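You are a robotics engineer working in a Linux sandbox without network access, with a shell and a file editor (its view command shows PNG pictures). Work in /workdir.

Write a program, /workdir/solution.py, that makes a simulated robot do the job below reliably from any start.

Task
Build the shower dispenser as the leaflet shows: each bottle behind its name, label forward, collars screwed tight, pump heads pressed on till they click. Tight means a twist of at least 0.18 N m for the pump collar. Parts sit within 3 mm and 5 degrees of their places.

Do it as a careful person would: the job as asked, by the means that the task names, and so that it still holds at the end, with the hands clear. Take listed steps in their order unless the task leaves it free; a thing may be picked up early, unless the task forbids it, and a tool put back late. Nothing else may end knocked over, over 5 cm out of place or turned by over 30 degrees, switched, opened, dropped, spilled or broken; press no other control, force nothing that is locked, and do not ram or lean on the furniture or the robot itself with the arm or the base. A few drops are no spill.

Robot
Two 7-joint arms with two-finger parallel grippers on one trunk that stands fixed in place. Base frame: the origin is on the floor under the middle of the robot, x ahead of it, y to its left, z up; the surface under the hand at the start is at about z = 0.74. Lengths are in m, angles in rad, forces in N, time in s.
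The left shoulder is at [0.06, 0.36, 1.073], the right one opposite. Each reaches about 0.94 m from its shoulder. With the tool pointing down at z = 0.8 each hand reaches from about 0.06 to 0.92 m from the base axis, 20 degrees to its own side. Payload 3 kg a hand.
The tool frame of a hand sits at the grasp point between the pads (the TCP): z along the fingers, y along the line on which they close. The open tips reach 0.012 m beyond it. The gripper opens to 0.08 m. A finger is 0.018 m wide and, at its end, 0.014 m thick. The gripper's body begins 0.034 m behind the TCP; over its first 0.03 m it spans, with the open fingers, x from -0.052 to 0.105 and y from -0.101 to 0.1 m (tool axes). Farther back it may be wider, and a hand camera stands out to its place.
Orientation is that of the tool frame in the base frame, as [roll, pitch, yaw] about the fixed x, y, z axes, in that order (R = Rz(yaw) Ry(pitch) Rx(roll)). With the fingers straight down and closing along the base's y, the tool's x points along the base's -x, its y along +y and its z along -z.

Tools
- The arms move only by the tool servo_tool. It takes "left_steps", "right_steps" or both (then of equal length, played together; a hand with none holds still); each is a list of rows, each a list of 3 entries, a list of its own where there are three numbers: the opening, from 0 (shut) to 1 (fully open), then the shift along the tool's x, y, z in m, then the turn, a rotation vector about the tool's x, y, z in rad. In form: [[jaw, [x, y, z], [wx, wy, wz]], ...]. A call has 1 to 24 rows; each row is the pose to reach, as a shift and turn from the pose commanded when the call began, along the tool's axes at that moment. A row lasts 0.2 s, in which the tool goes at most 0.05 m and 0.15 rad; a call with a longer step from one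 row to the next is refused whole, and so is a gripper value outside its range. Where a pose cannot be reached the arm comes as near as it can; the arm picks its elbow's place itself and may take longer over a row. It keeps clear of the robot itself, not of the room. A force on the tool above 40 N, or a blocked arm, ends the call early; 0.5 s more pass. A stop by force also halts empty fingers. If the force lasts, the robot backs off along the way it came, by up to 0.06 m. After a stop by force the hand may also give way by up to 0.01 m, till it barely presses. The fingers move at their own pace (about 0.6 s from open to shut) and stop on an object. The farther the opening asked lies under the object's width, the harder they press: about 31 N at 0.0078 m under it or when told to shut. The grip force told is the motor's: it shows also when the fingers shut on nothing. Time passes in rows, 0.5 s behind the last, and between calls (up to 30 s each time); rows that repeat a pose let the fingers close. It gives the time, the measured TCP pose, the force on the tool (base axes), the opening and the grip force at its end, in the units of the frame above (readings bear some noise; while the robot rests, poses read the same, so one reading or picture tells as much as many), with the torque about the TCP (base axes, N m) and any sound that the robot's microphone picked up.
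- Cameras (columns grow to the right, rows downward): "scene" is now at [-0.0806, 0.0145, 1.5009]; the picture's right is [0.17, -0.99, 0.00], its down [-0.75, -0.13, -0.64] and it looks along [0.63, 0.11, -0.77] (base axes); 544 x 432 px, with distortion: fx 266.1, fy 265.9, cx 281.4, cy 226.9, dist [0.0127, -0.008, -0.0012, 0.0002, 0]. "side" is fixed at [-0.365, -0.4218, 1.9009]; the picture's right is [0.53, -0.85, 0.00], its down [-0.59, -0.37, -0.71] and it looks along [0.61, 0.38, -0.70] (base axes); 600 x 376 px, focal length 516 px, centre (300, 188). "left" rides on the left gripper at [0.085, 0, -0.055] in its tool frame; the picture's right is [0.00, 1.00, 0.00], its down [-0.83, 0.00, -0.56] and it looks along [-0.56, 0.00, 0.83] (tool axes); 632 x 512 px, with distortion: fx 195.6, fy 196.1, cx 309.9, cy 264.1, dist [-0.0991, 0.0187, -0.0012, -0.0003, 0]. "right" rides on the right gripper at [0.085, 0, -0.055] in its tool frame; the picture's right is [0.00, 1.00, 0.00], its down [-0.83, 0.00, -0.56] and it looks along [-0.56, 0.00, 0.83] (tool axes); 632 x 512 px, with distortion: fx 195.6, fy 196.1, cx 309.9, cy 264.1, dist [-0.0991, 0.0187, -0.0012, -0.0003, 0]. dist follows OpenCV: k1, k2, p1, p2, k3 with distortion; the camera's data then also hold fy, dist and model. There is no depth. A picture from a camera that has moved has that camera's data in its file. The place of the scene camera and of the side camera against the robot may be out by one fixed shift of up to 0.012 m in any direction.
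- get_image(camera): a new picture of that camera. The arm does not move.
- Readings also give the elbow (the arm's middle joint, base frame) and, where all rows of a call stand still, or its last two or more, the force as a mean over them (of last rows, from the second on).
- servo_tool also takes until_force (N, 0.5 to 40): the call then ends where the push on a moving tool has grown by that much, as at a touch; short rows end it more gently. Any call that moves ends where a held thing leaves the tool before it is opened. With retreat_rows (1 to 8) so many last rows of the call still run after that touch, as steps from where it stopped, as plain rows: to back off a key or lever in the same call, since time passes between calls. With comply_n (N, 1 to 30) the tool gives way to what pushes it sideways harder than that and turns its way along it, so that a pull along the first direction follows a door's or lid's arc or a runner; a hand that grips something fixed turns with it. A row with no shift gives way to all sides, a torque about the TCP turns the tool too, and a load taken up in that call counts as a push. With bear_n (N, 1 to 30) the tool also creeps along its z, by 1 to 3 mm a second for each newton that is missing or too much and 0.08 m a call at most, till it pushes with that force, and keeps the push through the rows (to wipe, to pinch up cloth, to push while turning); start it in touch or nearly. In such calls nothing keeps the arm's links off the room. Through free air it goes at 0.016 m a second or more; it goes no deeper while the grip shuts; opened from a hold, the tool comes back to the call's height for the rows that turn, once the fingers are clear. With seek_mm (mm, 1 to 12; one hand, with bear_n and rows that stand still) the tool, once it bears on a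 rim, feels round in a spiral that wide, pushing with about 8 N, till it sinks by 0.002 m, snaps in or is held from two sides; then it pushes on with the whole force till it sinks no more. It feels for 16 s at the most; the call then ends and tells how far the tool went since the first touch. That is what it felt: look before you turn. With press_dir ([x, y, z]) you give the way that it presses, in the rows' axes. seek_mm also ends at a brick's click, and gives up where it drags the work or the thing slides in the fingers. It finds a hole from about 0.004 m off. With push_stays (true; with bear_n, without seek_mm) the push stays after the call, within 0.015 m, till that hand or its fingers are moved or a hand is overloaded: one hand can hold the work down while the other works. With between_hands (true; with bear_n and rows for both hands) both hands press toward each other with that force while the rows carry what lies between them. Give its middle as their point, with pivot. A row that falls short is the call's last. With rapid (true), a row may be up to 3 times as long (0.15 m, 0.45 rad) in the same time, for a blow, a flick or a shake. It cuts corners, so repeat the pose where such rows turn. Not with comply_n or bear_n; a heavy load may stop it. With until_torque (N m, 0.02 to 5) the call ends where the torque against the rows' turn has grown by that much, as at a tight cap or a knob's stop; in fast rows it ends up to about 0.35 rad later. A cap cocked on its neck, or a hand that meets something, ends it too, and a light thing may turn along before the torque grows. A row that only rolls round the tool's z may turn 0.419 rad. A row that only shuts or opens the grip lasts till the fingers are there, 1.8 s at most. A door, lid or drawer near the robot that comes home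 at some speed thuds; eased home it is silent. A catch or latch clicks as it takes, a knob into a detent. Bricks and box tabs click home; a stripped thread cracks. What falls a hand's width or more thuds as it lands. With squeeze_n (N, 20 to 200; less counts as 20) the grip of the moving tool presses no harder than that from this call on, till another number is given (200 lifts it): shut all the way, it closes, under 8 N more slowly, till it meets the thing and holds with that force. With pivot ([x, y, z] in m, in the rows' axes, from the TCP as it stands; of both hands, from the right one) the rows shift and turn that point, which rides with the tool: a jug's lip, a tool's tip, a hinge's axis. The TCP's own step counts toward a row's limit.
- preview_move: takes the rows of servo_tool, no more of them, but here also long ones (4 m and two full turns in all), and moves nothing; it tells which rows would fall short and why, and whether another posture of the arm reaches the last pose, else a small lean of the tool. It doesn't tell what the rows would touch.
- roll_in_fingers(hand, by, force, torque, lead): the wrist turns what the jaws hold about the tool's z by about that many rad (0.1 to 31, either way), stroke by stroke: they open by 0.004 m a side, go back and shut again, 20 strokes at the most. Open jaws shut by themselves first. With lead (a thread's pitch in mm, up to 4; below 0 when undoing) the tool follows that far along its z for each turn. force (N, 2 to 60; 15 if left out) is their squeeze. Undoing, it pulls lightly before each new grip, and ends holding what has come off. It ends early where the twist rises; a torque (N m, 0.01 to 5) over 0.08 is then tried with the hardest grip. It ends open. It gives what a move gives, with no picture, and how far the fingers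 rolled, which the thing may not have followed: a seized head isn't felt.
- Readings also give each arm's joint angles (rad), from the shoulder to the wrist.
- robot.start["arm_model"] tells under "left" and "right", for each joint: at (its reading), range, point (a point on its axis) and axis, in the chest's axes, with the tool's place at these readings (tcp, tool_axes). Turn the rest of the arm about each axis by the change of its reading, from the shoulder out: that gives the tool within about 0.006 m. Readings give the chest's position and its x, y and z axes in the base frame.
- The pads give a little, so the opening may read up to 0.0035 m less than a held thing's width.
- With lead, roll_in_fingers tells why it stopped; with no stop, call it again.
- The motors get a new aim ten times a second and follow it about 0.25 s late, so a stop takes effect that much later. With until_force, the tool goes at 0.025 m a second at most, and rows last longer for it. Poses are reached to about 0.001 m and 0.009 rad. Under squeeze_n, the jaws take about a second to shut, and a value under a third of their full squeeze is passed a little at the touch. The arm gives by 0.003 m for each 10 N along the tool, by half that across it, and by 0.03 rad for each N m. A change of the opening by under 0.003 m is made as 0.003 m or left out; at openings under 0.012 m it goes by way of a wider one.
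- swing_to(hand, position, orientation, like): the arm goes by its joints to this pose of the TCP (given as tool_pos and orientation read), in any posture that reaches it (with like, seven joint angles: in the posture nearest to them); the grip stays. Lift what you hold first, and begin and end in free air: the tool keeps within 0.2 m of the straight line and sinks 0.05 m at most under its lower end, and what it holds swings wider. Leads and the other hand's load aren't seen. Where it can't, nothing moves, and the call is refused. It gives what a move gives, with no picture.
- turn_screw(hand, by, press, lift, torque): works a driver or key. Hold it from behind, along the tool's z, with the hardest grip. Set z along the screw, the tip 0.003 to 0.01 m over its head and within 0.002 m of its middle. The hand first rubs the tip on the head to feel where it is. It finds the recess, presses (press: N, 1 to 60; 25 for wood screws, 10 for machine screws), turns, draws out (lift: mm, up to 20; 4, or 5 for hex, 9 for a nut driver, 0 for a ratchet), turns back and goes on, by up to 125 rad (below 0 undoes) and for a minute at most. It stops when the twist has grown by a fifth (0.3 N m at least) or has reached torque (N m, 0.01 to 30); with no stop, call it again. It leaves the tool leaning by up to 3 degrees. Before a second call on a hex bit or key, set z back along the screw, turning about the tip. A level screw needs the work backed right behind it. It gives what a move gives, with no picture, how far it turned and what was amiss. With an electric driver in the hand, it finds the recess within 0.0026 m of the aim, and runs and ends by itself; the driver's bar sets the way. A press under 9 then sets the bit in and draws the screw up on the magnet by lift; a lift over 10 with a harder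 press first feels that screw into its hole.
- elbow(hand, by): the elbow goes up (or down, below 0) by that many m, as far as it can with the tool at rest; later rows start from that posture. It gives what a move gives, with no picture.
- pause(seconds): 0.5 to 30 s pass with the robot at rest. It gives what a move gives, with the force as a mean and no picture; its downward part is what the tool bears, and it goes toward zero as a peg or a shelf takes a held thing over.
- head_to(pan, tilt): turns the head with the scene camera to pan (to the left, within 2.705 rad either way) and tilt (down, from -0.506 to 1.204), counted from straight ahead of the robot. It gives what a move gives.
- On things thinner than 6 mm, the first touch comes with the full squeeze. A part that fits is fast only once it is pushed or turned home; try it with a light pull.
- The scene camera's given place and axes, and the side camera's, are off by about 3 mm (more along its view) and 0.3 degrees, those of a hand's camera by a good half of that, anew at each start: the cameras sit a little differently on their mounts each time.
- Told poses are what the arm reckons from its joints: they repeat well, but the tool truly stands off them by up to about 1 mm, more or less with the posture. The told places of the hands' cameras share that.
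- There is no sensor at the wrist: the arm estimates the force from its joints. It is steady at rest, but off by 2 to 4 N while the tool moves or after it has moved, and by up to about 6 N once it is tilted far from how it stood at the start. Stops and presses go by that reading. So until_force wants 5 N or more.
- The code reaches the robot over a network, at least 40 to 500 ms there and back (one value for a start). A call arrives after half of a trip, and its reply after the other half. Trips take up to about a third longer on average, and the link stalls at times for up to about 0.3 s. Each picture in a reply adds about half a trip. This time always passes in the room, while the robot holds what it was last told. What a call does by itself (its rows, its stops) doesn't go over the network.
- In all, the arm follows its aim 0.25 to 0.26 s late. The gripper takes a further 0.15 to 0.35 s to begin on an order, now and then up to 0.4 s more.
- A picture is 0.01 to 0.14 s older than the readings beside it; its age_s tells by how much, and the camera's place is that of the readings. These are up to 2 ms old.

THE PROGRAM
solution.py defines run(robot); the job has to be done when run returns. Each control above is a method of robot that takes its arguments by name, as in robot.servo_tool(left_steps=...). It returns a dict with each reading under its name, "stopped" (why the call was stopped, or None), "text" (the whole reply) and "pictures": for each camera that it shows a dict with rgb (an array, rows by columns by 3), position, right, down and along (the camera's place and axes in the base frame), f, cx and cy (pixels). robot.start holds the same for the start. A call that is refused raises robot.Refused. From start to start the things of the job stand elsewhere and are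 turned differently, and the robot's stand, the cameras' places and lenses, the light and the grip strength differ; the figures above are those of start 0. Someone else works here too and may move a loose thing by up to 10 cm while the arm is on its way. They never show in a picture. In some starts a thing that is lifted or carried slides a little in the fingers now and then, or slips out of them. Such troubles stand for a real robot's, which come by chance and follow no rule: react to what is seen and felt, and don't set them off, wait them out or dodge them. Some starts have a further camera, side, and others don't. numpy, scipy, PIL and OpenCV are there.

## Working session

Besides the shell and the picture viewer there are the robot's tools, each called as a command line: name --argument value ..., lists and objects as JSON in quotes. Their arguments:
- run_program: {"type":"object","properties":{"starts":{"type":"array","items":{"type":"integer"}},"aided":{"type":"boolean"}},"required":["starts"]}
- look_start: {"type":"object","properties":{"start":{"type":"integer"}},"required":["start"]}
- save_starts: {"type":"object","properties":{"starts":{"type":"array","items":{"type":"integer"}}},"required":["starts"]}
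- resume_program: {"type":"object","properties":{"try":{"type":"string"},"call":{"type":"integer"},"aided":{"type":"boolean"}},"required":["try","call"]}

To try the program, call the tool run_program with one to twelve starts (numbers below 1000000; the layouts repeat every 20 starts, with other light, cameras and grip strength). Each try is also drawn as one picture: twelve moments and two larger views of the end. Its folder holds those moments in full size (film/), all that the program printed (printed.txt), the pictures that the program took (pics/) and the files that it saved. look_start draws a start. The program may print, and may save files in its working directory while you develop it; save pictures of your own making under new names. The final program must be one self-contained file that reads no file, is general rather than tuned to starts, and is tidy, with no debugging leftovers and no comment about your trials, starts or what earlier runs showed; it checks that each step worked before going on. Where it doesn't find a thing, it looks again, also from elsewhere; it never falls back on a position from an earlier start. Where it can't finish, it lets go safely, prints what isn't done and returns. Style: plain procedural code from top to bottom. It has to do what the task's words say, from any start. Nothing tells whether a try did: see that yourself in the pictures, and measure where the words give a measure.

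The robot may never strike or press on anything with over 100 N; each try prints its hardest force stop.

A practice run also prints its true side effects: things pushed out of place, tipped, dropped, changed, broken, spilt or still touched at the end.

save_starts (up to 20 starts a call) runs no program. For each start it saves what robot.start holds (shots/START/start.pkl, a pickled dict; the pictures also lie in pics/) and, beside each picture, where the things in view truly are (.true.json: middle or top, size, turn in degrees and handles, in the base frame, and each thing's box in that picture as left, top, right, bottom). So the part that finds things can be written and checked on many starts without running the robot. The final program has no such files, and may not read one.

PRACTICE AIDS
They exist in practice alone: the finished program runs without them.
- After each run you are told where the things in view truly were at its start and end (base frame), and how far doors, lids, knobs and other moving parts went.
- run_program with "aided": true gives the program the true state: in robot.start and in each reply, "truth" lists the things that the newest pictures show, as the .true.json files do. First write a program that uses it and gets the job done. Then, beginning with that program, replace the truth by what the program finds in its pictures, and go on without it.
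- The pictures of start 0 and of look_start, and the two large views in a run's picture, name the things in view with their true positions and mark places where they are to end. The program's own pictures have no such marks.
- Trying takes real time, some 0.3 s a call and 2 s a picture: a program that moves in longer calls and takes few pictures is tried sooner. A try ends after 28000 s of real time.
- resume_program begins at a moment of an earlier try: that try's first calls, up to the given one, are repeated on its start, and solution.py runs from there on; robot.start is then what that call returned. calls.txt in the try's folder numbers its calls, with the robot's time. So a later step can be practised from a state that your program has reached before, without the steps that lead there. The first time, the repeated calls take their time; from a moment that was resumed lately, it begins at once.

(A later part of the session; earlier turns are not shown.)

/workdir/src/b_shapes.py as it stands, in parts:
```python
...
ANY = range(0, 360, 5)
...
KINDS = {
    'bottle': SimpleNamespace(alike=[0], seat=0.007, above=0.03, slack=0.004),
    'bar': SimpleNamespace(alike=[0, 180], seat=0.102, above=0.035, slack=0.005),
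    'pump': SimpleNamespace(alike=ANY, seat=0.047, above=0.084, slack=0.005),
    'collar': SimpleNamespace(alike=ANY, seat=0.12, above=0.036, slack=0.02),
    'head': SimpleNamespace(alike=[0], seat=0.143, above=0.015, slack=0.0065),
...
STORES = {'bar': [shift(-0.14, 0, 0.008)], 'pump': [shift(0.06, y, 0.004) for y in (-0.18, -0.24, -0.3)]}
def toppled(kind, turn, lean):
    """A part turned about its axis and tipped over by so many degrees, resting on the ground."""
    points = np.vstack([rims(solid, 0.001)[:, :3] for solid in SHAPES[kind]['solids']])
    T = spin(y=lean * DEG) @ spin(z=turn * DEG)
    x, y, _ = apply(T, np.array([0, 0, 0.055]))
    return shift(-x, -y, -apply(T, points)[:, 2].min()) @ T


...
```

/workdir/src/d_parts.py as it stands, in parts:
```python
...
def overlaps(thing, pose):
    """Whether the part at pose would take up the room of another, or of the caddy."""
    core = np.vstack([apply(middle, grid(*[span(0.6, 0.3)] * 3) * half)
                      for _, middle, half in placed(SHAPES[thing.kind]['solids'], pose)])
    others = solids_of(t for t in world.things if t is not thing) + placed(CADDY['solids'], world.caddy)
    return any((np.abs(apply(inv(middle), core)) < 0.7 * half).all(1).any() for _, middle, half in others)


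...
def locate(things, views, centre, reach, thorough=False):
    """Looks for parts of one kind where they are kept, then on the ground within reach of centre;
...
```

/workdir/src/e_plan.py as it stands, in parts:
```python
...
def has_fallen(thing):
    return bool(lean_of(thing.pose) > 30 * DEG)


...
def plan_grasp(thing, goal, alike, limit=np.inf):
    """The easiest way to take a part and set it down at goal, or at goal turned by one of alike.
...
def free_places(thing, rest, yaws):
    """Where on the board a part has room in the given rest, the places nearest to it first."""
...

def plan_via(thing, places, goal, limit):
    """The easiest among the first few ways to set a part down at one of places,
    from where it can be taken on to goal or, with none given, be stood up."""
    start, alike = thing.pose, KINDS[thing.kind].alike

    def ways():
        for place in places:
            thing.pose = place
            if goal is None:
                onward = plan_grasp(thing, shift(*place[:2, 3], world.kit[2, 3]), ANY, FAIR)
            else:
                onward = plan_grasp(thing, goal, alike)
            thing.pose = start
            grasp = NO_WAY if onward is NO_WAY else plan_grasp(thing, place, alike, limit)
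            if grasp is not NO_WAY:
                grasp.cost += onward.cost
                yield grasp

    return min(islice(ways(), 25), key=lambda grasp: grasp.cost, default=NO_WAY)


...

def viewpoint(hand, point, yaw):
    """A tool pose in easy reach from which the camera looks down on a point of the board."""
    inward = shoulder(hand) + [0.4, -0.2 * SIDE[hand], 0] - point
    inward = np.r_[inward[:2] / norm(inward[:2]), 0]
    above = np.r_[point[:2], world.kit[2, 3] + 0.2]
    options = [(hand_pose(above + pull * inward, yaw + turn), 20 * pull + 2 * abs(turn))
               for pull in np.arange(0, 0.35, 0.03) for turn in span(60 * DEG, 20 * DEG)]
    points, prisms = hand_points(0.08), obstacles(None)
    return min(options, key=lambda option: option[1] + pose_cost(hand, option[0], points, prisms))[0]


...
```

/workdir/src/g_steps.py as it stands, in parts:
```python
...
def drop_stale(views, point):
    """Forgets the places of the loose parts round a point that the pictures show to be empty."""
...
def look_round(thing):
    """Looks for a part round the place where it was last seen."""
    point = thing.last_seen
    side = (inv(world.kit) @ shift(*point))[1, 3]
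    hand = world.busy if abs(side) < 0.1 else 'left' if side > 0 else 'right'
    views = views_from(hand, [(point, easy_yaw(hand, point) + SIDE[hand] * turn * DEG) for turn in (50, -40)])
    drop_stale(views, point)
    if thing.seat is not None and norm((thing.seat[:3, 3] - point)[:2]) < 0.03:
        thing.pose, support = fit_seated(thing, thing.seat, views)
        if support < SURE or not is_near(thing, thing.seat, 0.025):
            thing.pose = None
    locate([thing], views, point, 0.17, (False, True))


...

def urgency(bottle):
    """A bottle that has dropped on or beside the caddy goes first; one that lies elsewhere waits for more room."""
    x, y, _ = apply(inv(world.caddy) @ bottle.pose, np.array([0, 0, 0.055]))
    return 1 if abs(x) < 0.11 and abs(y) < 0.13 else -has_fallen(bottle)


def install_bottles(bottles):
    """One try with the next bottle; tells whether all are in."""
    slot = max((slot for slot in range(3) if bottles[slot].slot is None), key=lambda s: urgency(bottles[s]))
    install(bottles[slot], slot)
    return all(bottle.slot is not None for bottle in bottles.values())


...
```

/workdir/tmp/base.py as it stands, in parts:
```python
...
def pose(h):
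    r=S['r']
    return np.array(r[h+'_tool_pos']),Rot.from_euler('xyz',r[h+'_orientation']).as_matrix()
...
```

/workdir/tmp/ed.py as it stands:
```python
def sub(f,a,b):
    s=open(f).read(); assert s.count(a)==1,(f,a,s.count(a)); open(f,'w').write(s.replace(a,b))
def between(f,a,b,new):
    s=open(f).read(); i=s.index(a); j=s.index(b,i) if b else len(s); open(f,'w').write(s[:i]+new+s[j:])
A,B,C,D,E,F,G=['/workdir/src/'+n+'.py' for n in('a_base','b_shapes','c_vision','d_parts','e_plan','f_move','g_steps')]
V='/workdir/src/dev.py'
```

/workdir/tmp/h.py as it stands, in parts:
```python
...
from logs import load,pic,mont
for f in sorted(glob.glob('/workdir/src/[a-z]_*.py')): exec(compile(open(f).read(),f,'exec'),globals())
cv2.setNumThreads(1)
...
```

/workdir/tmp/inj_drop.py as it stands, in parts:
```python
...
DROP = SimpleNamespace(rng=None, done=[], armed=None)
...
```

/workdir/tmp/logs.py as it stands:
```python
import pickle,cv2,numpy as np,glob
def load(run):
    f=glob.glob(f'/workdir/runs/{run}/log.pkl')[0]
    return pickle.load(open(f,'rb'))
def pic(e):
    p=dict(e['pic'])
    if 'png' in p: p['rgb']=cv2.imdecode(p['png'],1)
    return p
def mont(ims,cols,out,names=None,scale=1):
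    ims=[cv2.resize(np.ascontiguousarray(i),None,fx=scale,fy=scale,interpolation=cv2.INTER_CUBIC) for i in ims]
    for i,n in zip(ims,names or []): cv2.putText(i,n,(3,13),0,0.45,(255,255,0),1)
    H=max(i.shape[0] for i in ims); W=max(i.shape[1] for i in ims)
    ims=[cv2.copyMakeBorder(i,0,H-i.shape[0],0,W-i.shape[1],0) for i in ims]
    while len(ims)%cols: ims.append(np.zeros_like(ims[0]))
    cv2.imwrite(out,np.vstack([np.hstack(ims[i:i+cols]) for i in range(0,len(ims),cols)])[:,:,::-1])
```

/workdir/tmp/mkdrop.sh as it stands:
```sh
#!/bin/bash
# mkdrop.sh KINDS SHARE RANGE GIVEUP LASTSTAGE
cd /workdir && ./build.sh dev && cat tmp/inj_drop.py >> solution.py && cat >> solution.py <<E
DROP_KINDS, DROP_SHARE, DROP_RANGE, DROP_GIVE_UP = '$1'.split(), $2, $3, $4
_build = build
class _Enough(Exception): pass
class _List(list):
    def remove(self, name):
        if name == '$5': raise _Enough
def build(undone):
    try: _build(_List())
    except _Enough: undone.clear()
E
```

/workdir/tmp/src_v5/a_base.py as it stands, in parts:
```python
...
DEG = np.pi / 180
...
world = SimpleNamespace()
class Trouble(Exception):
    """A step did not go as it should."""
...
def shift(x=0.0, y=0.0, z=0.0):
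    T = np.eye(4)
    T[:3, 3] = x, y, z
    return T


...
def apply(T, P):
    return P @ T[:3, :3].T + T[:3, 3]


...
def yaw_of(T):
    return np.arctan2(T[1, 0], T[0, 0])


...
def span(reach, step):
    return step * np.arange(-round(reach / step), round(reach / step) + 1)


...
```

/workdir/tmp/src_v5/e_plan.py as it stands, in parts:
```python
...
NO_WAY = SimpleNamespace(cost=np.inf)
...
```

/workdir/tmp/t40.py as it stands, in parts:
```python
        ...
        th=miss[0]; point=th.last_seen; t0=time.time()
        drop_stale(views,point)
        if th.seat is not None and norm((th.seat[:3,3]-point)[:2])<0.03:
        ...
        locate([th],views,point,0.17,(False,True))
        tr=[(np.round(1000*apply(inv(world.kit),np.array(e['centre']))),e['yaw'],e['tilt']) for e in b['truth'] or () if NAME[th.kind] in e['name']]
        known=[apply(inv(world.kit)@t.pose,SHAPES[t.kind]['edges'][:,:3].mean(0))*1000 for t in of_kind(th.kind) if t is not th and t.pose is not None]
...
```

```bash
cd /workdir/tmp && python3 - <<'E'
from ed import *
between(E,"def plan_via(","def viewpoint(",'''def onward_cost(thing, place, goal):
    """The cost of a part's next move from place: to goal or, for a lying bottle, onto its foot."""
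    start, thing.pose = thing.pose, place
    if thing.kind == 'bottle' and has_fallen(thing):
        grasp = plan_grasp(thing, shift(*place[:2, 3], world.kit[2, 3]), ANY, FAIR)
    else:
        grasp = plan_grasp(thing, goal, KINDS[thing.kind].alike)
    thing.pose = start
    return grasp.cost


def plan_via(thing, places, goal, limit=np.inf):
    """The easiest among the first few ways to set a part down at one of places,
    from where it can go on toward goal, if that is given."""
    ways = []
    for place in places:
        later = 0 if goal is None else onward_cost(thing, place, goal)
        grasp = NO_WAY if np.isinf(later) else plan_grasp(thing, place, KINDS[thing.kind].alike, limit)
        if grasp is not NO_WAY:
            grasp.cost += later
            ways.append(grasp)
        if len(ways) == 25:
            break
    return min(ways, key=lambda way: way.cost, default=NO_WAY)


def plan_relay(thing, goal):
    """A move to a free place from which a part can be taken on to goal; or, for one that has fallen
    over, to where it lies better."""
    if plan_grasp(thing, thing.pose, [0]) is NO_WAY:
        raise Trouble(f'there is no room to take the {thing.kind}')
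    yaws = yaw_of(goal) + span(160 * DEG, 40 * DEG)
    if thing.kind in STORES:
        standing = [world.kit @ store for store in STORES[thing.kind] if not overlaps(thing, world.kit @ store)]
    else:
        standing = list(islice(free_places(thing, np.eye(4), [0] if thing.kind == 'collar' else yaws), 90))
    lying = []
    if has_fallen(thing) and thing.kind != 'bar':
        turn = 90 * round(np.arctan2(thing.pose[2, 1], -thing.pose[2, 0]) / (90 * DEG))
        lying = list(free_places(thing, toppled(thing.kind, turn, 90 if thing.kind == 'bottle' else 82.5), yaws))
    for route in ((standing, goal, FAIR), (lying, goal, FAIR), (standing, goal), (lying, goal), (lying, None)):
        grasp = plan_via(thing, *route)
        if grasp is not NO_WAY:
            return grasp
    raise Trouble(f'there is no way to take the {thing.kind}')


''')
between(G,"def urgency(","def install_bottles(",'''def urgency(bottle):
    """A bottle that has dropped on or beside the caddy goes first; one that lies elsewhere waits for more room."""
    x, y, _ = apply(inv(world.caddy) @ bottle.pose, np.array([0, 0, 0.055]))
    if abs(x) < 0.11 and abs(y) < 0.13 and plan_grasp(bottle, bottle.pose, [0]) is not NO_WAY:
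        return 1
    return -has_fallen(bottle)


''')
E
timeout 570 python3 t42.py 40 1 '(3,4,5,11,15,21)' > o1.txt & timeout 570 python3 t42.py 40 2 '(2,3,4,8,13,16)' > o2.txt; wait; cat o1.txt o2.txt; timeout 300 python3 t12.py | cut -c1-200
```

```text
3 kit [0.71 0.  ] k 0 f0.7 [81. 18. 23.] neck 74 Rl7t90 l0 l0 Rl7t90 Rl7t35 l1t5 96s
4 kit [0.76 0.  ] k 1 f0.6 [92. 98. 23.] neck -27 Rl27t100 l1 Rl8t40 l2t10 55s
5 kit [0.61 0.05] k 0 f0.0 [ 68. 299.  19.] neck 26 l1 l0 Rl6t90 Rl6t40 l0 23s
11 kit [0.66 0.1 ] k 0 f0.0 [ 94. 270.  19.] neck 44 l0 l0 Rl7t90 Rl6t45 l1 22s
15 kit [0.66 0.05] k 1 f0.5 [ 80. 164.  19.] neck 44 l0 Rl6t90 Rl6t45 l0 18s
21 kit [0.61 0.15] k 0 f0.8 [ 81. -13.  19.] neck 98 Rl18t55 l1 l0 l0 24s
bad 0
2 kit [0.76 0.05] k 0 f0.0 [  2. 337.  19.] neck 174 l1t5 l0 Rl7t90 Rl8t55 l1t10 57s
3 kit [0.71 0.  ] k 0 f0.7 [75. 16. 23.] neck -93 Rl16t100 l0 l0 Rl8t45 l1t5 73s
4 kit [0.76 0.  ] k 2 f0.0 [-27. 327.  19.] neck 116 Rl8t90 Rl8t55 l1 20s
8 kit [0.66 0.  ] k 2 f0.4 [ 46. 168.  23.] neck 1 Rl6t90 Rl8t50 l1 23s
13 kit [0.71 0.05] k 2 f0.0 [-63. 319.  19.] neck 98 Rl7t90 Rl7t55 l1 17s
16 kit [0.71 0.1 ] k 2 f0.1 [ 34. 229.  23.] neck 22 Rl6t90 Rl6t55 l0 15s
bad 0
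0 [0.56 0.1 ] l1 l0 l0 r2 | r0 r0 r1 | r3t5/r125 r3/r200 r2/r125 | r2/r r3/r r4/r 8s
1 [0.61 0.15] l0 l0 l0 r2 | r2t10 r1 r2 | r4t5/l120 r4t5/r200 r4/r120 | r3t10/l r3/r r4/r 15s
2 [0.76 0.05] l2t10 l1t5 l0 l3 | r3t25 r2t15 r2t10 | r4t20/l120 r6t10/l200 r2t10/r120 | r4t25/l r3t15/l r2t5/r 22s
3 [0.71 0.  ] l1t5 l0 l0 l3 | r1t5 r0 r0 | r2/r125 r3t5/r200 r2t10/r120 | r2/l r1/r r1/r 8s
4 [0.76 0.  ] l2t15 l1t5 l1 l3t5 | r2t15 r1t10 r1t5 | r3t15/l125 r3t5/r200 r2t10/r125 | r3t15/l r2t5/r r1/r 11s
5 [0.61 0.05] l1 l1 l0 r2 | r0 r0 r0 | r3t5/r120 r3t10/r200 r5t10/r125 | r1/r r1/r r1/r 17s
6 [0.61 0.05] l2 l0 l1 r2 | r0 r0 r0 | r3t10/r120 r3t5/r200 r2t10/r125 | r1/r r1/r r3/r 8s
7 [0.66 0.  ] l1 l0 l0 l3 | r0 r0 r0 | r1/r120 r3t5/r200 r2t10/r120 | r1/r r1/r r2/r 8s
8 [0.66 0.  ] l2 l0 l0 l3 | r0 r0 r0 | r1/r120 r3t5/r200 r2t10/r120 | r1/r r1/r r2/r 8s
9 [ 0.56 -0.05] l2 l0 l0 l2 | r0 r0 r0 | r2t10/r125 r3/r200 r1/r120 | r1/r r2/r r2/r 7s
10 [0.66 0.15] l0 l1 l0 l3 | r3t20 r2t10 r2 | r6t15/l125 r3t5/l200 r5t5/r125 | r6t20/l r5t5/l r5/r 20s
11 [0.66 0.1 ] l1 l0 l0 r2 | r1t10 r0 r1 | r4t10/l125 r3/r200 r1/r125 | r3t10/l r1/r r2/r 8s
12 [0.61 0.05] l0 l0 l0 r2 | r0 r0 r0 | r1/r120 r5t5/r200 r2t10/r125 | r1/r r2/r r1/r 15s
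13 [0.71 0.05] l1 l0 l0 r3 | r2t10 r1t5 r0 | r2t10/l120 r3t5/r200 r2t10/r125 | r3t10/l r1/r r2/r 10s
14 [0.61 0.05] l0 l0 l2 r2 | r0 r0 r0 | r1/r120 r6t5/r200 r1/r125 | r1/r r2/r r2/r 20s
15 [0.66 0.05] l0 l0 l0 r2 | r0 r0 r0 | r1/r125 r2/r200 r4t20/r120 | r1/r r1/r r1/r 12s
16 [0.71 0.1 ] l1 l0 l0 l3 | r3t20 r1t10 r1 | r5t20/l125 r3t5/l200 r10t25a/r120 | r5t20/l r3t10/l r2/r 28s
17 [0.61 0.  ] l0 l0 l0 l2 | r0 r0 r0 | r1/r125 r3/r200 r1/r125 | r1/r r2/r r1/r 16s
18 [ 0.61 -0.05] l2 l0 l0 l2 | r0 r0 r0 | r1/r120 r3t5/r200 r2t10/r120 | r1/r r1/r r2/r 9s
19 [0.61 0.15] l1 l0 l0 r2 | r2t10 r1 r2 | r6t5/l120 r8t5a/r200 r4t10/r120 | r3t10/l r3/r r4/r 29s
```

```bash
cd /workdir/tmp && (timeout 500 python3 t12.py | sed 's/ [0-9]*s$//' > o1.txt) & cd /workdir/tmp && mkdir -p old && sed 's#/workdir/src/#/workdir/tmp/src_v5/#' h.py > old/h.py && cp t12.py old/ && cd old && timeout 500 python3 t12.py | sed 's/ [0-9]*s$//' > ../o2.txt; wait; cd /workdir; diff tmp/o1.txt tmp/o2.txt && echo same; wc -l tmp/o2.txt; tmp/mkdrop.sh 'bottle bar' 0.55 '(0.15, 0.95)' 1 'locking bar'
```

```text
same
20 tmp/o2.txt
1779 solution.py
```

run_program --starts '[324,325,326,328,329,330,331,333]' --aided true

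```text
start 324: the program ran to its end; ended at 124 s after 64 calls; force stops 0; side effects: none; picture: runs/039_start324/film.png
truly, at the start (base frame, m): locking bar middle [0.62, 0.0, 0.764], turned -90.0 degrees; square shampoo bottle middle [0.706, 0.239, 0.81], turned 178.0 degrees; dispenser pump middle [0.82, -0.18, 0.808], turned -90.0 degrees; square conditioner bottle middle [0.82, 0.18, 0.81], turned -90.0 degrees; dispenser pump middle [0.82, -0.24, 0.808], turned -90.0 degrees; square shower gel bottle middle [0.82, 0.29, 0.81], turned -90.0 degrees; dispenser pump middle [0.82, -0.3, 0.808], turned -90.0 degrees; pump collar middle [0.73, -0.175, 0.759], turned -90.0 degrees; pump head middle [0.641, -0.155, 0.761], turned -90.0 degrees; pump collar middle [0.73, -0.241, 0.759], turned -90.0 degrees; pump head middle [0.636, -0.241, 0.761], turned -90.0 degrees; pump collar middle [0.73, -0.307, 0.759], turned -90.0 degrees; pump head middle [0.636, -0.307, 0.761], turned -90.0 degrees; letter flap of flat 8 middle [0.592, -0.596, 1.04], turned to -0.0 degrees (shut 0.0, open 80.0); letter box door of flat 8 middle [0.592, -0.596, 1.007], turned to 0.0 degrees (shut 0.0, open 88.0); letter box door of flat 6 middle [0.592, -0.596, 1.132], turned to 0.0 degrees (shut 0.0, open 88.0)
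truly, at the end (base frame, m): locking bar middle [0.62, 0.0, 0.764], turned -90.0 degrees; square shampoo bottle middle [0.706, 0.239, 0.81], turned 178.0 degrees; dispenser pump middle [0.82, -0.18, 0.808], turned -90.0 degrees; square conditioner bottle middle [0.807, 0.141, 0.81], turned -91.0 degrees; dispenser pump middle [0.82, -0.24, 0.808], turned -90.0 degrees; square shower gel bottle middle [0.76, -0.067, 0.817], turned -90.0 degrees; dispenser pump middle [0.82, -0.3, 0.808], turned -90.0 degrees; pump collar middle [0.73, -0.175, 0.759], turned -90.0 degrees; pump head middle [0.641, -0.155, 0.761], turned -90.0 degrees; pump collar middle [0.73, -0.241, 0.759], turned -90.0 degrees; pump head middle [0.636, -0.241, 0.761], turned -90.0 degrees; pump collar middle [0.73, -0.307, 0.759], turned -90.0 degrees; pump head middle [0.636, -0.307, 0.761], turned -90.0 degrees; dispenser caddy middle [0.76, 0.0, 0.817], turned -90.0 degrees; grey work board middle [0.73, 0.0, 0.786], turned -90.0 degrees; letter flap of flat 8 middle [0.592, -0.596, 1.04], turned to -0.0 degrees (shut 0.0, open 80.0)
truly, parts that move: letter flap of flat 8 turns from 0 (shut) to 80 (open) degrees: -0 at the start, -0 to -0 on the way, -0 at the end; letter box door of flat 8 turns from 0 (shut) to 88 (open) degrees: 0 at the start, 0 to 0 on the way, 0 at the end; letter box door of flat 6 turns from 0 (shut) to 88 (open) degrees: 0 at the start, 0 to 0 on the way, 0 at the end; letter flap of flat 7 turns from 0 (shut) to 80 (open) degrees: -0 at the start, -0 to -0 on the way, -0 at the end
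CRASH TypeError("'<' not supported between instances of 'tuple' and 'bool'")

start 325: the program ran to its end; ended at 111 s after 46 calls; force stops 0; side effects: none; picture: runs/039_start325/film.png
truly, at the start (base frame, m): locking bar middle [0.47, 0.05, 0.764], turned -90.0 degrees; square shampoo bottle middle [0.57, 0.3, 0.81], turned -90.0 degrees; dispenser pump middle [0.67, -0.13, 0.808], turned -90.0 degrees; square conditioner bottle middle [0.658, 0.238, 0.81], turned 87.0 degrees; dispenser pump middle [0.67, -0.19, 0.808], turned -90.0 degrees; square shower gel bottle middle [0.665, 0.316, 0.81], turned 37.0 degrees; dispenser pump middle [0.67, -0.25, 0.808], turned -90.0 degrees; pump collar middle [0.581, -0.107, 0.759], turned -55.0 degrees; pump head middle [0.486, -0.125, 0.761], turned -90.0 degrees; pump collar middle [0.58, -0.191, 0.759], turned -90.0 degrees; pump head middle [0.486, -0.191, 0.761], turned -90.0 degrees; pump collar middle [0.595, -0.246, 0.759], turned -169.0 degrees; pump head middle [0.486, -0.257, 0.761], turned -90.0 degrees; letter box lock of flat 7 middle [0.612, -0.56, 0.99], turned to 0.0 degrees (shut 0.0, open 90.0); letter flap of flat 7 middle [0.712, -0.546, 1.04], turned to -0.0 degrees (shut 0.0, open 80.0); letter box door of flat 7 middle [0.712, -0.546, 1.007], turned to 0.0 degrees (shut 0.0, open 88.0)
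truly, at the end (base frame, m): locking bar middle [0.47, 0.05, 0.764], turned -90.0 degrees; square shampoo bottle middle [0.57, 0.3, 0.81], turned -90.0 degrees; dispenser pump middle [0.67, -0.13, 0.808], turned -90.0 degrees; square conditioner bottle middle [0.658, 0.238, 0.81], turned 87.0 degrees; dispenser pump middle [0.67, -0.19, 0.808], turned -90.0 degrees; square shower gel bottle middle [0.692, 0.151, 0.775], turned 164.0 degrees; dispenser pump middle [0.67, -0.25, 0.808], turned -90.0 degrees; pump collar middle [0.581, -0.107, 0.759], turned -55.0 degrees; pump head middle [0.486, -0.125, 0.761], turned -90.0 degrees; pump collar middle [0.58, -0.191, 0.759], turned -90.0 degrees; pump head middle [0.486, -0.191, 0.761], turned -90.0 degrees; pump collar middle [0.595, -0.246, 0.759], turned -169.0 degrees; pump head middle [0.486, -0.257, 0.761], turned -90.0 degrees; dispenser caddy middle [0.61, 0.05, 0.817], turned -90.0 degrees; grey work board middle [0.58, 0.05, 0.786], turned -90.0 degrees; letter flap of flat 8 middle [0.442, -0.546, 1.04], turned to -0.0 degrees (shut 0.0, open 80.0)
truly, parts that move: letter box lock of flat 7 turns from 0 (shut) to 90 (open) degrees: 0 at the start, 0 to 0 on the way, 0 at the end; letter flap of flat 7 turns from 0 (shut) to 80 (open) degrees: -0 at the start, -0 to -0 on the way, -0 at the end; letter box door of flat 7 turns from 0 (shut) to 88 (open) degrees: 0 at the start, 0 to 0 on the way, 0 at the end; letter flap of flat 8 turns from 0 (shut) to 80 (open) degrees: -0 at the start, -0 to -0 on the way, -0 at the end; letter box door of flat 8 turns from 0 (shut) to 88 (open) degrees: 0 at the start, 0 to 0 on the way, 0 at the end; letter box door of flat 6 turns from 0 (shut) to 88 (open) degrees: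 0 at the start, 0 to 0 on the way, 0 at the end
CRASH TypeError("'<' not supported between instances of 'tuple' and 'bool'")

start 326: the program ran to its end; ended at 95 s after 43 calls; force stops 0; side effects: none; picture: runs/039_start326/film.png
truly, at the start (base frame, m): locking bar middle [0.47, 0.05, 0.764], turned -90.0 degrees; square shampoo bottle middle [0.57, 0.281, 0.81], turned 150.0 degrees; dispenser pump middle [0.67, -0.13, 0.808], turned -90.0 degrees; square conditioner bottle middle [0.67, 0.23, 0.81], turned -90.0 degrees; dispenser pump middle [0.67, -0.19, 0.808], turned -90.0 degrees; square shower gel bottle middle [0.675, 0.333, 0.81], turned 125.0 degrees; dispenser pump middle [0.67, -0.25, 0.808], turned -90.0 degrees; pump collar middle [0.58, -0.125, 0.759], turned -90.0 degrees; pump head middle [0.486, -0.125, 0.761], turned -90.0 degrees; pump collar middle [0.58, -0.191, 0.759], turned -90.0 degrees; pump head middle [0.486, -0.191, 0.761], turned -90.0 degrees; pump collar middle [0.594, -0.259, 0.759], turned 91.0 degrees; pump head middle [0.479, -0.262, 0.761], turned -155.0 degrees; letter box lock of flat 5 middle [0.612, -0.56, 1.115], turned to 0.0 degrees (shut 0.0, open 90.0); letter box lock of flat 7 middle [0.612, -0.56, 0.99], turned to 0.0 degrees (shut 0.0, open 90.0); letter flap of flat 7 middle [0.712, -0.546, 1.04], turned to -0.0 degrees (shut 0.0, open 80.0)
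truly, at the end (base frame, m): locking bar middle [0.47, 0.05, 0.764], turned -90.0 degrees; square shampoo bottle middle [0.57, 0.281, 0.81], turned 150.0 degrees; dispenser pump middle [0.67, -0.13, 0.808], turned -90.0 degrees; square conditioner bottle middle [0.67, 0.23, 0.81], turned -90.0 degrees; dispenser pump middle [0.67, -0.19, 0.808], turned -90.0 degrees; square shower gel bottle middle [0.616, 0.009, 0.84], turned -101.0 degrees; dispenser pump middle [0.67, -0.25, 0.808], turned -90.0 degrees; pump collar middle [0.58, -0.125, 0.759], turned -90.0 degrees; pump head middle [0.486, -0.125, 0.761], turned -90.0 degrees; pump collar middle [0.58, -0.191, 0.759], turned -90.0 degrees; pump head middle [0.486, -0.191, 0.761], turned -90.0 degrees; pump collar middle [0.594, -0.259, 0.759], turned 91.0 degrees; pump head middle [0.479, -0.262, 0.761], turned -155.0 degrees; dispenser caddy middle [0.61, 0.05, 0.817], turned -90.0 degrees; grey work board middle [0.58, 0.05, 0.786], turned -90.0 degrees; letter flap of flat 8 middle [0.442, -0.546, 1.04], turned to -0.0 degrees (shut 0.0, open 80.0)
truly, parts that move: letter box lock of flat 5 turns from 0 (shut) to 90 (open) degrees: 0 at the start, 0 to 0 on the way, 0 at the end; letter box lock of flat 7 turns from 0 (shut) to 90 (open) degrees: 0 at the start, 0 to 0 on the way, 0 at the end; letter flap of flat 7 turns from 0 (shut) to 80 (open) degrees: -0 at the start, -0 to -0 on the way, -0 at the end; letter flap of flat 8 turns from 0 (shut) to 80 (open) degrees: -0 at the start, -0 to -0 on the way, -0 at the end; letter box door of flat 8 turns from 0 (shut) to 88 (open) degrees: 0 at the start, 0 to 0 on the way, 0 at the end; letter box door of flat 6 turns from 0 (shut) to 88 (open) degrees: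 0 at the start, 0 to 0 on the way, 0 at the end
CRASH TypeError("'<' not supported between instances of 'tuple' and 'bool'")

start 328: the program ran to its end; ended at 96 s after 44 calls; force stops 0; side effects: none; picture: runs/039_start328/film.png
truly, at the start (base frame, m): locking bar middle [0.52, 0.0, 0.764], turned -90.0 degrees; square shampoo bottle middle [0.62, 0.25, 0.81], turned -90.0 degrees; dispenser pump middle [0.72, -0.18, 0.808], turned -90.0 degrees; square conditioner bottle middle [0.72, 0.18, 0.81], turned -90.0 degrees; dispenser pump middle [0.72, -0.24, 0.808], turned -90.0 degrees; square shower gel bottle middle [0.737, 0.309, 0.81], turned -176.0 degrees; dispenser pump middle [0.72, -0.3, 0.808], turned -90.0 degrees; pump collar middle [0.63, -0.175, 0.759], turned -90.0 degrees; pump head middle [0.554, -0.151, 0.761], turned 123.0 degrees; pump collar middle [0.63, -0.241, 0.759], turned -90.0 degrees; pump head middle [0.536, -0.241, 0.761], turned -90.0 degrees; pump collar middle [0.63, -0.307, 0.759], turned -90.0 degrees; pump head middle [0.536, -0.307, 0.761], turned -90.0 degrees; letter flap of flat 8 middle [0.492, -0.596, 1.04], turned to -0.0 degrees (shut 0.0, open 80.0); letter box door of flat 8 middle [0.492, -0.596, 1.007], turned to 0.0 degrees (shut 0.0, open 88.0); dispenser caddy middle [0.66, 0.0, 0.817], turned -90.0 degrees
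truly, at the end (base frame, m): locking bar middle [0.52, 0.0, 0.764], turned -90.0 degrees; square shampoo bottle middle [0.625, 0.333, 0.775], turned 91.0 degrees; dispenser pump middle [0.72, -0.18, 0.808], turned -90.0 degrees; square conditioner bottle middle [0.72, 0.18, 0.81], turned -90.0 degrees; dispenser pump middle [0.72, -0.24, 0.808], turned -90.0 degrees; square shower gel bottle middle [0.614, 0.167, 0.771], turned -36.0 degrees; dispenser pump middle [0.72, -0.3, 0.808], turned -90.0 degrees; pump collar middle [0.63, -0.175, 0.759], turned -90.0 degrees; pump head middle [0.554, -0.151, 0.761], turned 123.0 degrees; pump collar middle [0.63, -0.241, 0.759], turned -90.0 degrees; pump head middle [0.536, -0.241, 0.761], turned -90.0 degrees; pump collar middle [0.63, -0.307, 0.759], turned -90.0 degrees; pump head middle [0.536, -0.307, 0.761], turned -90.0 degrees; dispenser caddy middle [0.66, 0.0, 0.817], turned -90.0 degrees; grey work board middle [0.63, 0.0, 0.786], turned -90.0 degrees; letter flap of flat 8 middle [0.492, -0.596, 1.04], turned to -0.0 degrees (shut 0.0, open 80.0)
truly, parts that move: letter flap of flat 8 turns from 0 (shut) to 80 (open) degrees: -0 at the start, -0 to -0 on the way, -0 at the end; letter box door of flat 8 turns from 0 (shut) to 88 (open) degrees: 0 at the start, 0 to 0 on the way, 0 at the end; letter box door of flat 6 turns from 0 (shut) to 88 (open) degrees: 0 at the start, 0 to 0 on the way, 0 at the end
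CRASH TypeError("'<' not supported between instances of 'tuple' and 'bool'")

start 329: the program ran to its end; ended at 105 s after 46 calls; force stops 0; side effects: none; picture: runs/039_start329/film.png
truly, at the start (base frame, m): locking bar middle [0.42, -0.05, 0.764], turned -90.0 degrees; square shampoo bottle middle [0.52, 0.2, 0.81], turned -90.0 degrees; dispenser pump middle [0.62, -0.23, 0.808], turned -90.0 degrees; square conditioner bottle middle [0.62, 0.13, 0.81], turned -90.0 degrees; dispenser pump middle [0.62, -0.29, 0.808], turned -90.0 degrees; square shower gel bottle middle [0.606, 0.257, 0.81], turned -123.0 degrees; dispenser pump middle [0.62, -0.35, 0.808], turned -90.0 degrees; pump collar middle [0.53, -0.225, 0.759], turned -90.0 degrees; pump head middle [0.462, -0.229, 0.761], turned 6.0 degrees; pump collar middle [0.521, -0.306, 0.759], turned 14.0 degrees; pump head middle [0.461, -0.282, 0.761], turned 176.0 degrees; pump collar middle [0.53, -0.357, 0.759], turned -90.0 degrees; pump head middle [0.436, -0.357, 0.761], turned -90.0 degrees; dispenser caddy middle [0.56, -0.05, 0.817], turned -90.0 degrees; letter box door of flat 6 middle [0.392, -0.646, 1.132], turned to 0.0 degrees (shut 0.0, open 88.0); letter flap of flat 8 middle [0.392, -0.646, 1.04], turned to -0.0 degrees (shut 0.0, open 80.0)
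truly, at the end (base frame, m): locking bar middle [0.42, -0.05, 0.764], turned -90.0 degrees; square shampoo bottle middle [0.52, 0.2, 0.81], turned -90.0 degrees; dispenser pump middle [0.62, -0.23, 0.808], turned -90.0 degrees; square conditioner bottle middle [0.62, 0.13, 0.81], turned -90.0 degrees; dispenser pump middle [0.62, -0.29, 0.808], turned -90.0 degrees; square shower gel bottle middle [0.499, 0.009, 0.791], turned 0.0 degrees; dispenser pump middle [0.62, -0.35, 0.808], turned -90.0 degrees; pump collar middle [0.53, -0.225, 0.759], turned -90.0 degrees; pump head middle [0.462, -0.229, 0.761], turned 6.0 degrees; pump collar middle [0.521, -0.306, 0.759], turned 14.0 degrees; pump head middle [0.461, -0.282, 0.761], turned 176.0 degrees; pump collar middle [0.53, -0.357, 0.759], turned -90.0 degrees; pump head middle [0.436, -0.357, 0.761], turned -90.0 degrees; dispenser caddy middle [0.56, -0.05, 0.817], turned -90.0 degrees; grey work board middle [0.53, -0.05, 0.786], turned -90.0 degrees; letter flap of flat 8 middle [0.392, -0.646, 1.04], turned to -0.0 degrees (shut 0.0, open 80.0)
truly, parts that move: letter box door of flat 6 turns from 0 (shut) to 88 (open) degrees: 0 at the start, 0 to 0 on the way, 0 at the end; letter flap of flat 8 turns from 0 (shut) to 80 (open) degrees: -0 at the start, -0 to -0 on the way, -0 at the end; letter box door of flat 8 turns from 0 (shut) to 88 (open) degrees: 0 at the start, 0 to 0 on the way, 0 at the end; letter box lock of flat 7 turns from 0 (shut) to 90 (open) degrees: 0 at the start, 0 to 0 on the way, 0 at the end; letter flap of flat 7 turns from 0 (shut) to 80 (open) degrees: -0 at the start, -0 to -0 on the way, -0 at the end
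CRASH TypeError("'<' not supported between instances of 'tuple' and 'bool'")

start 330: the program ran to its end; ended at 97 s after 43 calls; force stops 0; side effects: none; picture: runs/039_start330/film.png
truly, at the start (base frame, m): locking bar middle [0.52, 0.15, 0.764], turned -90.0 degrees; square shampoo bottle middle [0.62, 0.4, 0.81], turned -90.0 degrees; dispenser pump middle [0.72, -0.03, 0.808], turned -90.0 degrees; square conditioner bottle middle [0.731, 0.328, 0.81], turned 77.0 degrees; dispenser pump middle [0.72, -0.09, 0.808], turned -90.0 degrees; square shower gel bottle middle [0.72, 0.44, 0.81], turned -90.0 degrees; dispenser pump middle [0.72, -0.15, 0.808], turned -90.0 degrees; pump collar middle [0.63, -0.025, 0.759], turned -90.0 degrees; pump head middle [0.536, -0.025, 0.761], turned -90.0 degrees; pump collar middle [0.63, -0.091, 0.759], turned -90.0 degrees; pump head middle [0.565, -0.108, 0.761], turned 97.0 degrees; pump collar middle [0.641, -0.172, 0.759], turned -120.0 degrees; pump head middle [0.54, -0.167, 0.761], turned -94.0 degrees; letter box door of flat 6 middle [0.492, -0.446, 1.132], turned to 0.0 degrees (shut 0.0, open 88.0); letter flap of flat 8 middle [0.492, -0.446, 1.04], turned to -0.0 degrees (shut 0.0, open 80.0); letter box door of flat 8 middle [0.492, -0.446, 1.007], turned to 0.0 degrees (shut 0.0, open 88.0)
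truly, at the end (base frame, m): locking bar middle [0.52, 0.15, 0.764], turned -90.0 degrees; square shampoo bottle middle [0.62, 0.4, 0.81], turned -90.0 degrees; dispenser pump middle [0.72, -0.03, 0.808], turned -90.0 degrees; square conditioner bottle middle [0.731, 0.328, 0.81], turned 77.0 degrees; dispenser pump middle [0.72, -0.09, 0.808], turned -90.0 degrees; square shower gel bottle middle [0.72, 0.439, 0.81], turned -90.0 degrees; dispenser pump middle [0.72, -0.15, 0.808], turned -90.0 degrees; pump collar middle [0.63, -0.025, 0.759], turned -90.0 degrees; pump head middle [0.536, -0.025, 0.761], turned -90.0 degrees; pump collar middle [0.63, -0.091, 0.759], turned -90.0 degrees; pump head middle [0.565, -0.108, 0.761], turned 97.0 degrees; pump collar middle [0.641, -0.172, 0.759], turned -120.0 degrees; pump head middle [0.54, -0.167, 0.761], turned -94.0 degrees; letter box door of flat 8 middle [0.492, -0.446, 1.007], turned to 0.0 degrees (shut 0.0, open 88.0); dispenser caddy middle [0.66, 0.15, 0.817], turned -90.0 degrees; letter box lock of flat 7 middle [0.662, -0.46, 0.99], turned to 0.0 degrees (shut 0.0, open 90.0)
truly, parts that move: letter box door of flat 6 turns from 0 (shut) to 88 (open) degrees: 0 at the start, 0 to 0 on the way, 0 at the end; letter flap of flat 8 turns from 0 (shut) to 80 (open) degrees: -0 at the start, -0 to -0 on the way, -0 at the end; letter box door of flat 8 turns from 0 (shut) to 88 (open) degrees: 0 at the start, 0 to 0 on the way, 0 at the end; letter box door of flat 7 turns from 0 (shut) to 88 (open) degrees: 0 at the start, 0 to 0 on the way, 0 at the end; letter box lock of flat 7 turns from 0 (shut) to 90 (open) degrees: 0 at the start, 0 to 0 on the way, 0 at the end
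CRASH TypeError("'<' not supported between instances of 'tuple' and 'bool'")

start 331: the program ran to its end; ended at 138 s after 68 calls; force stops 0; side effects: none; picture: runs/039_start331/film.png
truly, at the start (base frame, m): locking bar middle [0.52, 0.1, 0.764], turned -90.0 degrees; square shampoo bottle middle [0.624, 0.316, 0.81], turned -69.0 degrees; dispenser pump middle [0.72, -0.08, 0.808], turned -90.0 degrees; square conditioner bottle middle [0.701, 0.282, 0.81], turned -113.0 degrees; dispenser pump middle [0.72, -0.14, 0.808], turned -90.0 degrees; square shower gel bottle middle [0.706, 0.368, 0.81], turned -146.0 degrees; dispenser pump middle [0.72, -0.2, 0.808], turned -90.0 degrees; pump collar middle [0.63, -0.075, 0.759], turned -90.0 degrees; pump head middle [0.536, -0.075, 0.761], turned -90.0 degrees; pump collar middle [0.63, -0.141, 0.759], turned -90.0 degrees; pump head middle [0.536, -0.141, 0.761], turned -90.0 degrees; pump collar middle [0.63, -0.207, 0.759], turned -90.0 degrees; pump head middle [0.536, -0.207, 0.761], turned -90.0 degrees; letter flap of flat 8 middle [0.492, -0.496, 1.04], turned to -0.0 degrees (shut 0.0, open 80.0); letter box door of flat 8 middle [0.492, -0.496, 1.007], turned to 0.0 degrees (shut 0.0, open 88.0); letter box door of flat 6 middle [0.492, -0.496, 1.132], turned to 0.0 degrees (shut 0.0, open 88.0)
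truly, at the end (base frame, m): locking bar middle [0.52, 0.1, 0.764], turned -90.0 degrees; square shampoo bottle middle [0.624, 0.316, 0.81], turned -69.0 degrees; dispenser pump middle [0.72, -0.08, 0.808], turned -90.0 degrees; square conditioner bottle middle [0.765, 0.166, 0.771], turned -93.0 degrees; dispenser pump middle [0.72, -0.14, 0.808], turned -90.0 degrees; square shower gel bottle middle [0.66, 0.033, 0.817], turned -90.0 degrees; dispenser pump middle [0.72, -0.2, 0.808], turned -90.0 degrees; pump collar middle [0.63, -0.075, 0.759], turned -90.0 degrees; pump head middle [0.536, -0.075, 0.761], turned -90.0 degrees; pump collar middle [0.63, -0.141, 0.759], turned -90.0 degrees; pump head middle [0.536, -0.141, 0.761], turned -90.0 degrees; pump collar middle [0.63, -0.207, 0.759], turned -90.0 degrees; pump head middle [0.536, -0.207, 0.761], turned -90.0 degrees; dispenser caddy middle [0.66, 0.1, 0.817], turned -90.0 degrees; grey work board middle [0.63, 0.1, 0.786], turned -90.0 degrees; letter flap of flat 8 middle [0.492, -0.496, 1.04], turned to -0.0 degrees (shut 0.0, open 80.0)
truly, parts that move: letter flap of flat 8 turns from 0 (shut) to 80 (open) degrees: -0 at the start, -0 to -0 on the way, -0 at the end; letter box door of flat 8 turns from 0 (shut) to 88 (open) degrees: 0 at the start, 0 to 0 on the way, 0 at the end; letter box door of flat 6 turns from 0 (shut) to 88 (open) degrees: 0 at the start, 0 to 0 on the way, 0 at the end; letter box door of flat 7 turns from 0 (shut) to 88 (open) degrees: 0 at the start, 0 to 0 on the way, 0 at the end
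CRASH TypeError("'<' not supported between instances of 'tuple' and 'bool'")

start 333: the program ran to its end; ended at 93 s after 44 calls; force stops 0; side effects: none; picture: runs/039_start333/film.png
truly, at the start (base frame, m): locking bar middle [0.57, 0.05, 0.764], turned -90.0 degrees; square shampoo bottle middle [0.67, 0.3, 0.81], turned -90.0 degrees; dispenser pump middle [0.77, -0.13, 0.808], turned -90.0 degrees; square conditioner bottle middle [0.77, 0.23, 0.81], turned -90.0 degrees; dispenser pump middle [0.77, -0.19, 0.808], turned -90.0 degrees; square shower gel bottle middle [0.758, 0.331, 0.81], turned 162.0 degrees; dispenser pump middle [0.77, -0.25, 0.808], turned -90.0 degrees; pump collar middle [0.68, -0.125, 0.759], turned -90.0 degrees; pump head middle [0.615, -0.102, 0.761], turned 139.0 degrees; pump collar middle [0.68, -0.191, 0.759], turned -90.0 degrees; pump head middle [0.586, -0.191, 0.761], turned -90.0 degrees; pump collar middle [0.693, -0.272, 0.759], turned -60.0 degrees; pump head middle [0.586, -0.257, 0.761], turned -90.0 degrees; letter flap of flat 8 middle [0.542, -0.546, 1.04], turned to -0.0 degrees (shut 0.0, open 80.0); letter box door of flat 8 middle [0.542, -0.546, 1.007], turned to 0.0 degrees (shut 0.0, open 88.0); dispenser caddy middle [0.71, 0.05, 0.817], turned -90.0 degrees
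truly, at the end (base frame, m): locking bar middle [0.57, 0.05, 0.764], turned -90.0 degrees; square shampoo bottle middle [0.67, 0.3, 0.81], turned -90.0 degrees; dispenser pump middle [0.77, -0.13, 0.808], turned -90.0 degrees; square conditioner bottle middle [0.77, 0.23, 0.81], turned -90.0 degrees; dispenser pump middle [0.77, -0.19, 0.808], turned -90.0 degrees; square shower gel bottle middle [0.778, 0.094, 0.775], turned -17.0 degrees; dispenser pump middle [0.77, -0.25, 0.808], turned -90.0 degrees; pump collar middle [0.68, -0.125, 0.759], turned -90.0 degrees; pump head middle [0.615, -0.102, 0.761], turned 139.0 degrees; pump collar middle [0.68, -0.191, 0.759], turned -90.0 degrees; pump head middle [0.586, -0.191, 0.761], turned -90.0 degrees; pump collar middle [0.693, -0.272, 0.759], turned -60.0 degrees; pump head middle [0.586, -0.257, 0.761], turned -90.0 degrees; dispenser caddy middle [0.71, 0.05, 0.817], turned -90.0 degrees; grey work board middle [0.68, 0.05, 0.786], turned -90.0 degrees; letter flap of flat 8 middle [0.542, -0.546, 1.04], turned to -0.0 degrees (shut 0.0, open 80.0)
truly, parts that move: letter flap of flat 8 turns from 0 (shut) to 80 (open) degrees: -0 at the start, -0 to -0 on the way, -0 at the end; letter box door of flat 8 turns from 0 (shut) to 88 (open) degrees: 0 at the start, 0 to 0 on the way, 0 at the end; letter box door of flat 6 turns from 0 (shut) to 88 (open) degrees: 0 at the start, 0 to 0 on the way, 0 at the end
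CRASH TypeError("'<' not supported between instances of 'tuple' and 'bool'")
```

```bash
cd /workdir; cat > tmp/sumd.sh <<'E'
python3 /workdir/tmp/sum.py "$1" | grep -v "LOSE\|INJECTED\|locate\|thud\|clicks 0\|NOTE DROP\|RELAY" | sed 's/ cpu.*//; s/ err \[.*//; s/NOTE //' | cut -c1-120 | awk '{k=$0; sub(/^.*#[0-9]+ /,"",k); if (c[k]++<2 || /=====/) print; if (/=====/) delete c}'
E
sh tmp/sumd.sh '039_*'
```

```text
===== 039_start324 123 #64  END
  [bottle 1] Traceback (most recent call last):
  [bottle 1] Traceback (most recent call last):
  [bottle 1] TypeError: '<' not supported between instances of 'tuple' and 'bool'
===== 039_start325 110 #46  END
  [bottle 0] Traceback (most recent call last):
  [bottle 0] Traceback (most recent call last):
  [bottle 0] TypeError: '<' not supported between instances of 'tuple' and 'bool'
===== 039_start326 95 #43  END
  [bottle 0] Traceback (most recent call last):
  [bottle 0] Traceback (most recent call last):
  [bottle 0] TypeError: '<' not supported between instances of 'tuple' and 'bool'
===== 039_start328 96 #44  END
  [bottle 0] Traceback (most recent call last):
  [bottle 0] Traceback (most recent call last):
  [bottle 0] TypeError: '<' not supported between instances of 'tuple' and 'bool'
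===== 039_start329 104 #46  END
  [bottle 0] Traceback (most recent call last):
  [bottle 0] Traceback (most recent call last):
  [bottle 0] TypeError: '<' not supported between instances of 'tuple' and 'bool'
===== 039_start330 96 #43  END
  [bottle 0] 83 #34  TROUBLE stopped in row 5 (left hand): the held thing left the tool; the commanded pose is now the m
  [bottle 0] Traceback (most recent call last):
  [bottle 0] Traceback (most recent call last):
  [bottle 0] TypeError: '<' not supported between instances of 'tuple' and 'bool'
===== 039_start331 138 #68  END
  [bottle 1] Traceback (most recent call last):
  [bottle 1] Traceback (most recent call last):
  [bottle 1] TypeError: '<' not supported between instances of 'tuple' and 'bool'
===== 039_start333 93 #44  END
  [bottle 0] Traceback (most recent call last):
  [bottle 0] Traceback (most recent call last):
  [bottle 0] TypeError: '<' not supported between instances of 'tuple' and 'bool'
```

```bash
cd /workdir/tmp && python3 - <<'E'
from ed import *
sub(G,"locate([thing], views, point, 0.17, (False, True))","locate([thing], views, point, 0.17, thorough=True)")
between('t40.py',"        drop_stale(views,point)","        tr=[(np.round","        views_from=lambda *a: views\n        look_round(th)\n")
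E
timeout 560 python3 t40.py '039_*' m > o1.txt & timeout 560 python3 t40.py '038_start325,038_start320' m2 > o2.txt; wait; cat o1.txt o2.txt | sed 's/array//g'
```

```text
Traceback (most recent call last):
  File "/workdir/tmp/t40.py", line 13, in <module>
    look_round(th)
    ~~~~~~~~~~^^^^
  File "/workdir/src/g_steps.py", line 68, in look_round
    views = views_from(hand, [(point, easy_yaw(hand, point) + SIDE[hand] * turn * DEG) for turn in (50, -40)])
  File "/workdir/src/f_move.py", line 134, in views_from
    travel(hand, viewpoint(hand, point, yaw), 0.08)
    ~~~~~~^^^^^^^^^^^^^^^^^^^^^^^^^^^^^^^^^^^^^^^^^
  File "/workdir/src/f_move.py", line 72, in travel
    hang = max(-(points @ pose[2, :3]).min() for pose in (world.aim[hand], T))
                                                          ^^^^^^^^^
AttributeError: 'types.SimpleNamespace' object has no attribute 'aim'
Traceback (most recent call last):
  File "/workdir/tmp/t40.py", line 13, in <module>
    look_round(th)
    ~~~~~~~~~~^^^^
  File "/workdir/src/g_steps.py", line 68, in look_round
    views = views_from(hand, [(point, easy_yaw(hand, point) + SIDE[hand] * turn * DEG) for turn in (50, -40)])
  File "/workdir/src/f_move.py", line 134, in views_from
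    travel(hand, viewpoint(hand, point, yaw), 0.08)
    ~~~~~~^^^^^^^^^^^^^^^^^^^^^^^^^^^^^^^^^^^^^^^^^
  File "/workdir/src/f_move.py", line 72, in travel
    hang = max(-(points @ pose[2, :3]).min() for pose in (world.aim[hand], T))
                                                          ^^^^^^^^^
AttributeError: 'types.SimpleNamespace' object has no attribute 'aim'
```

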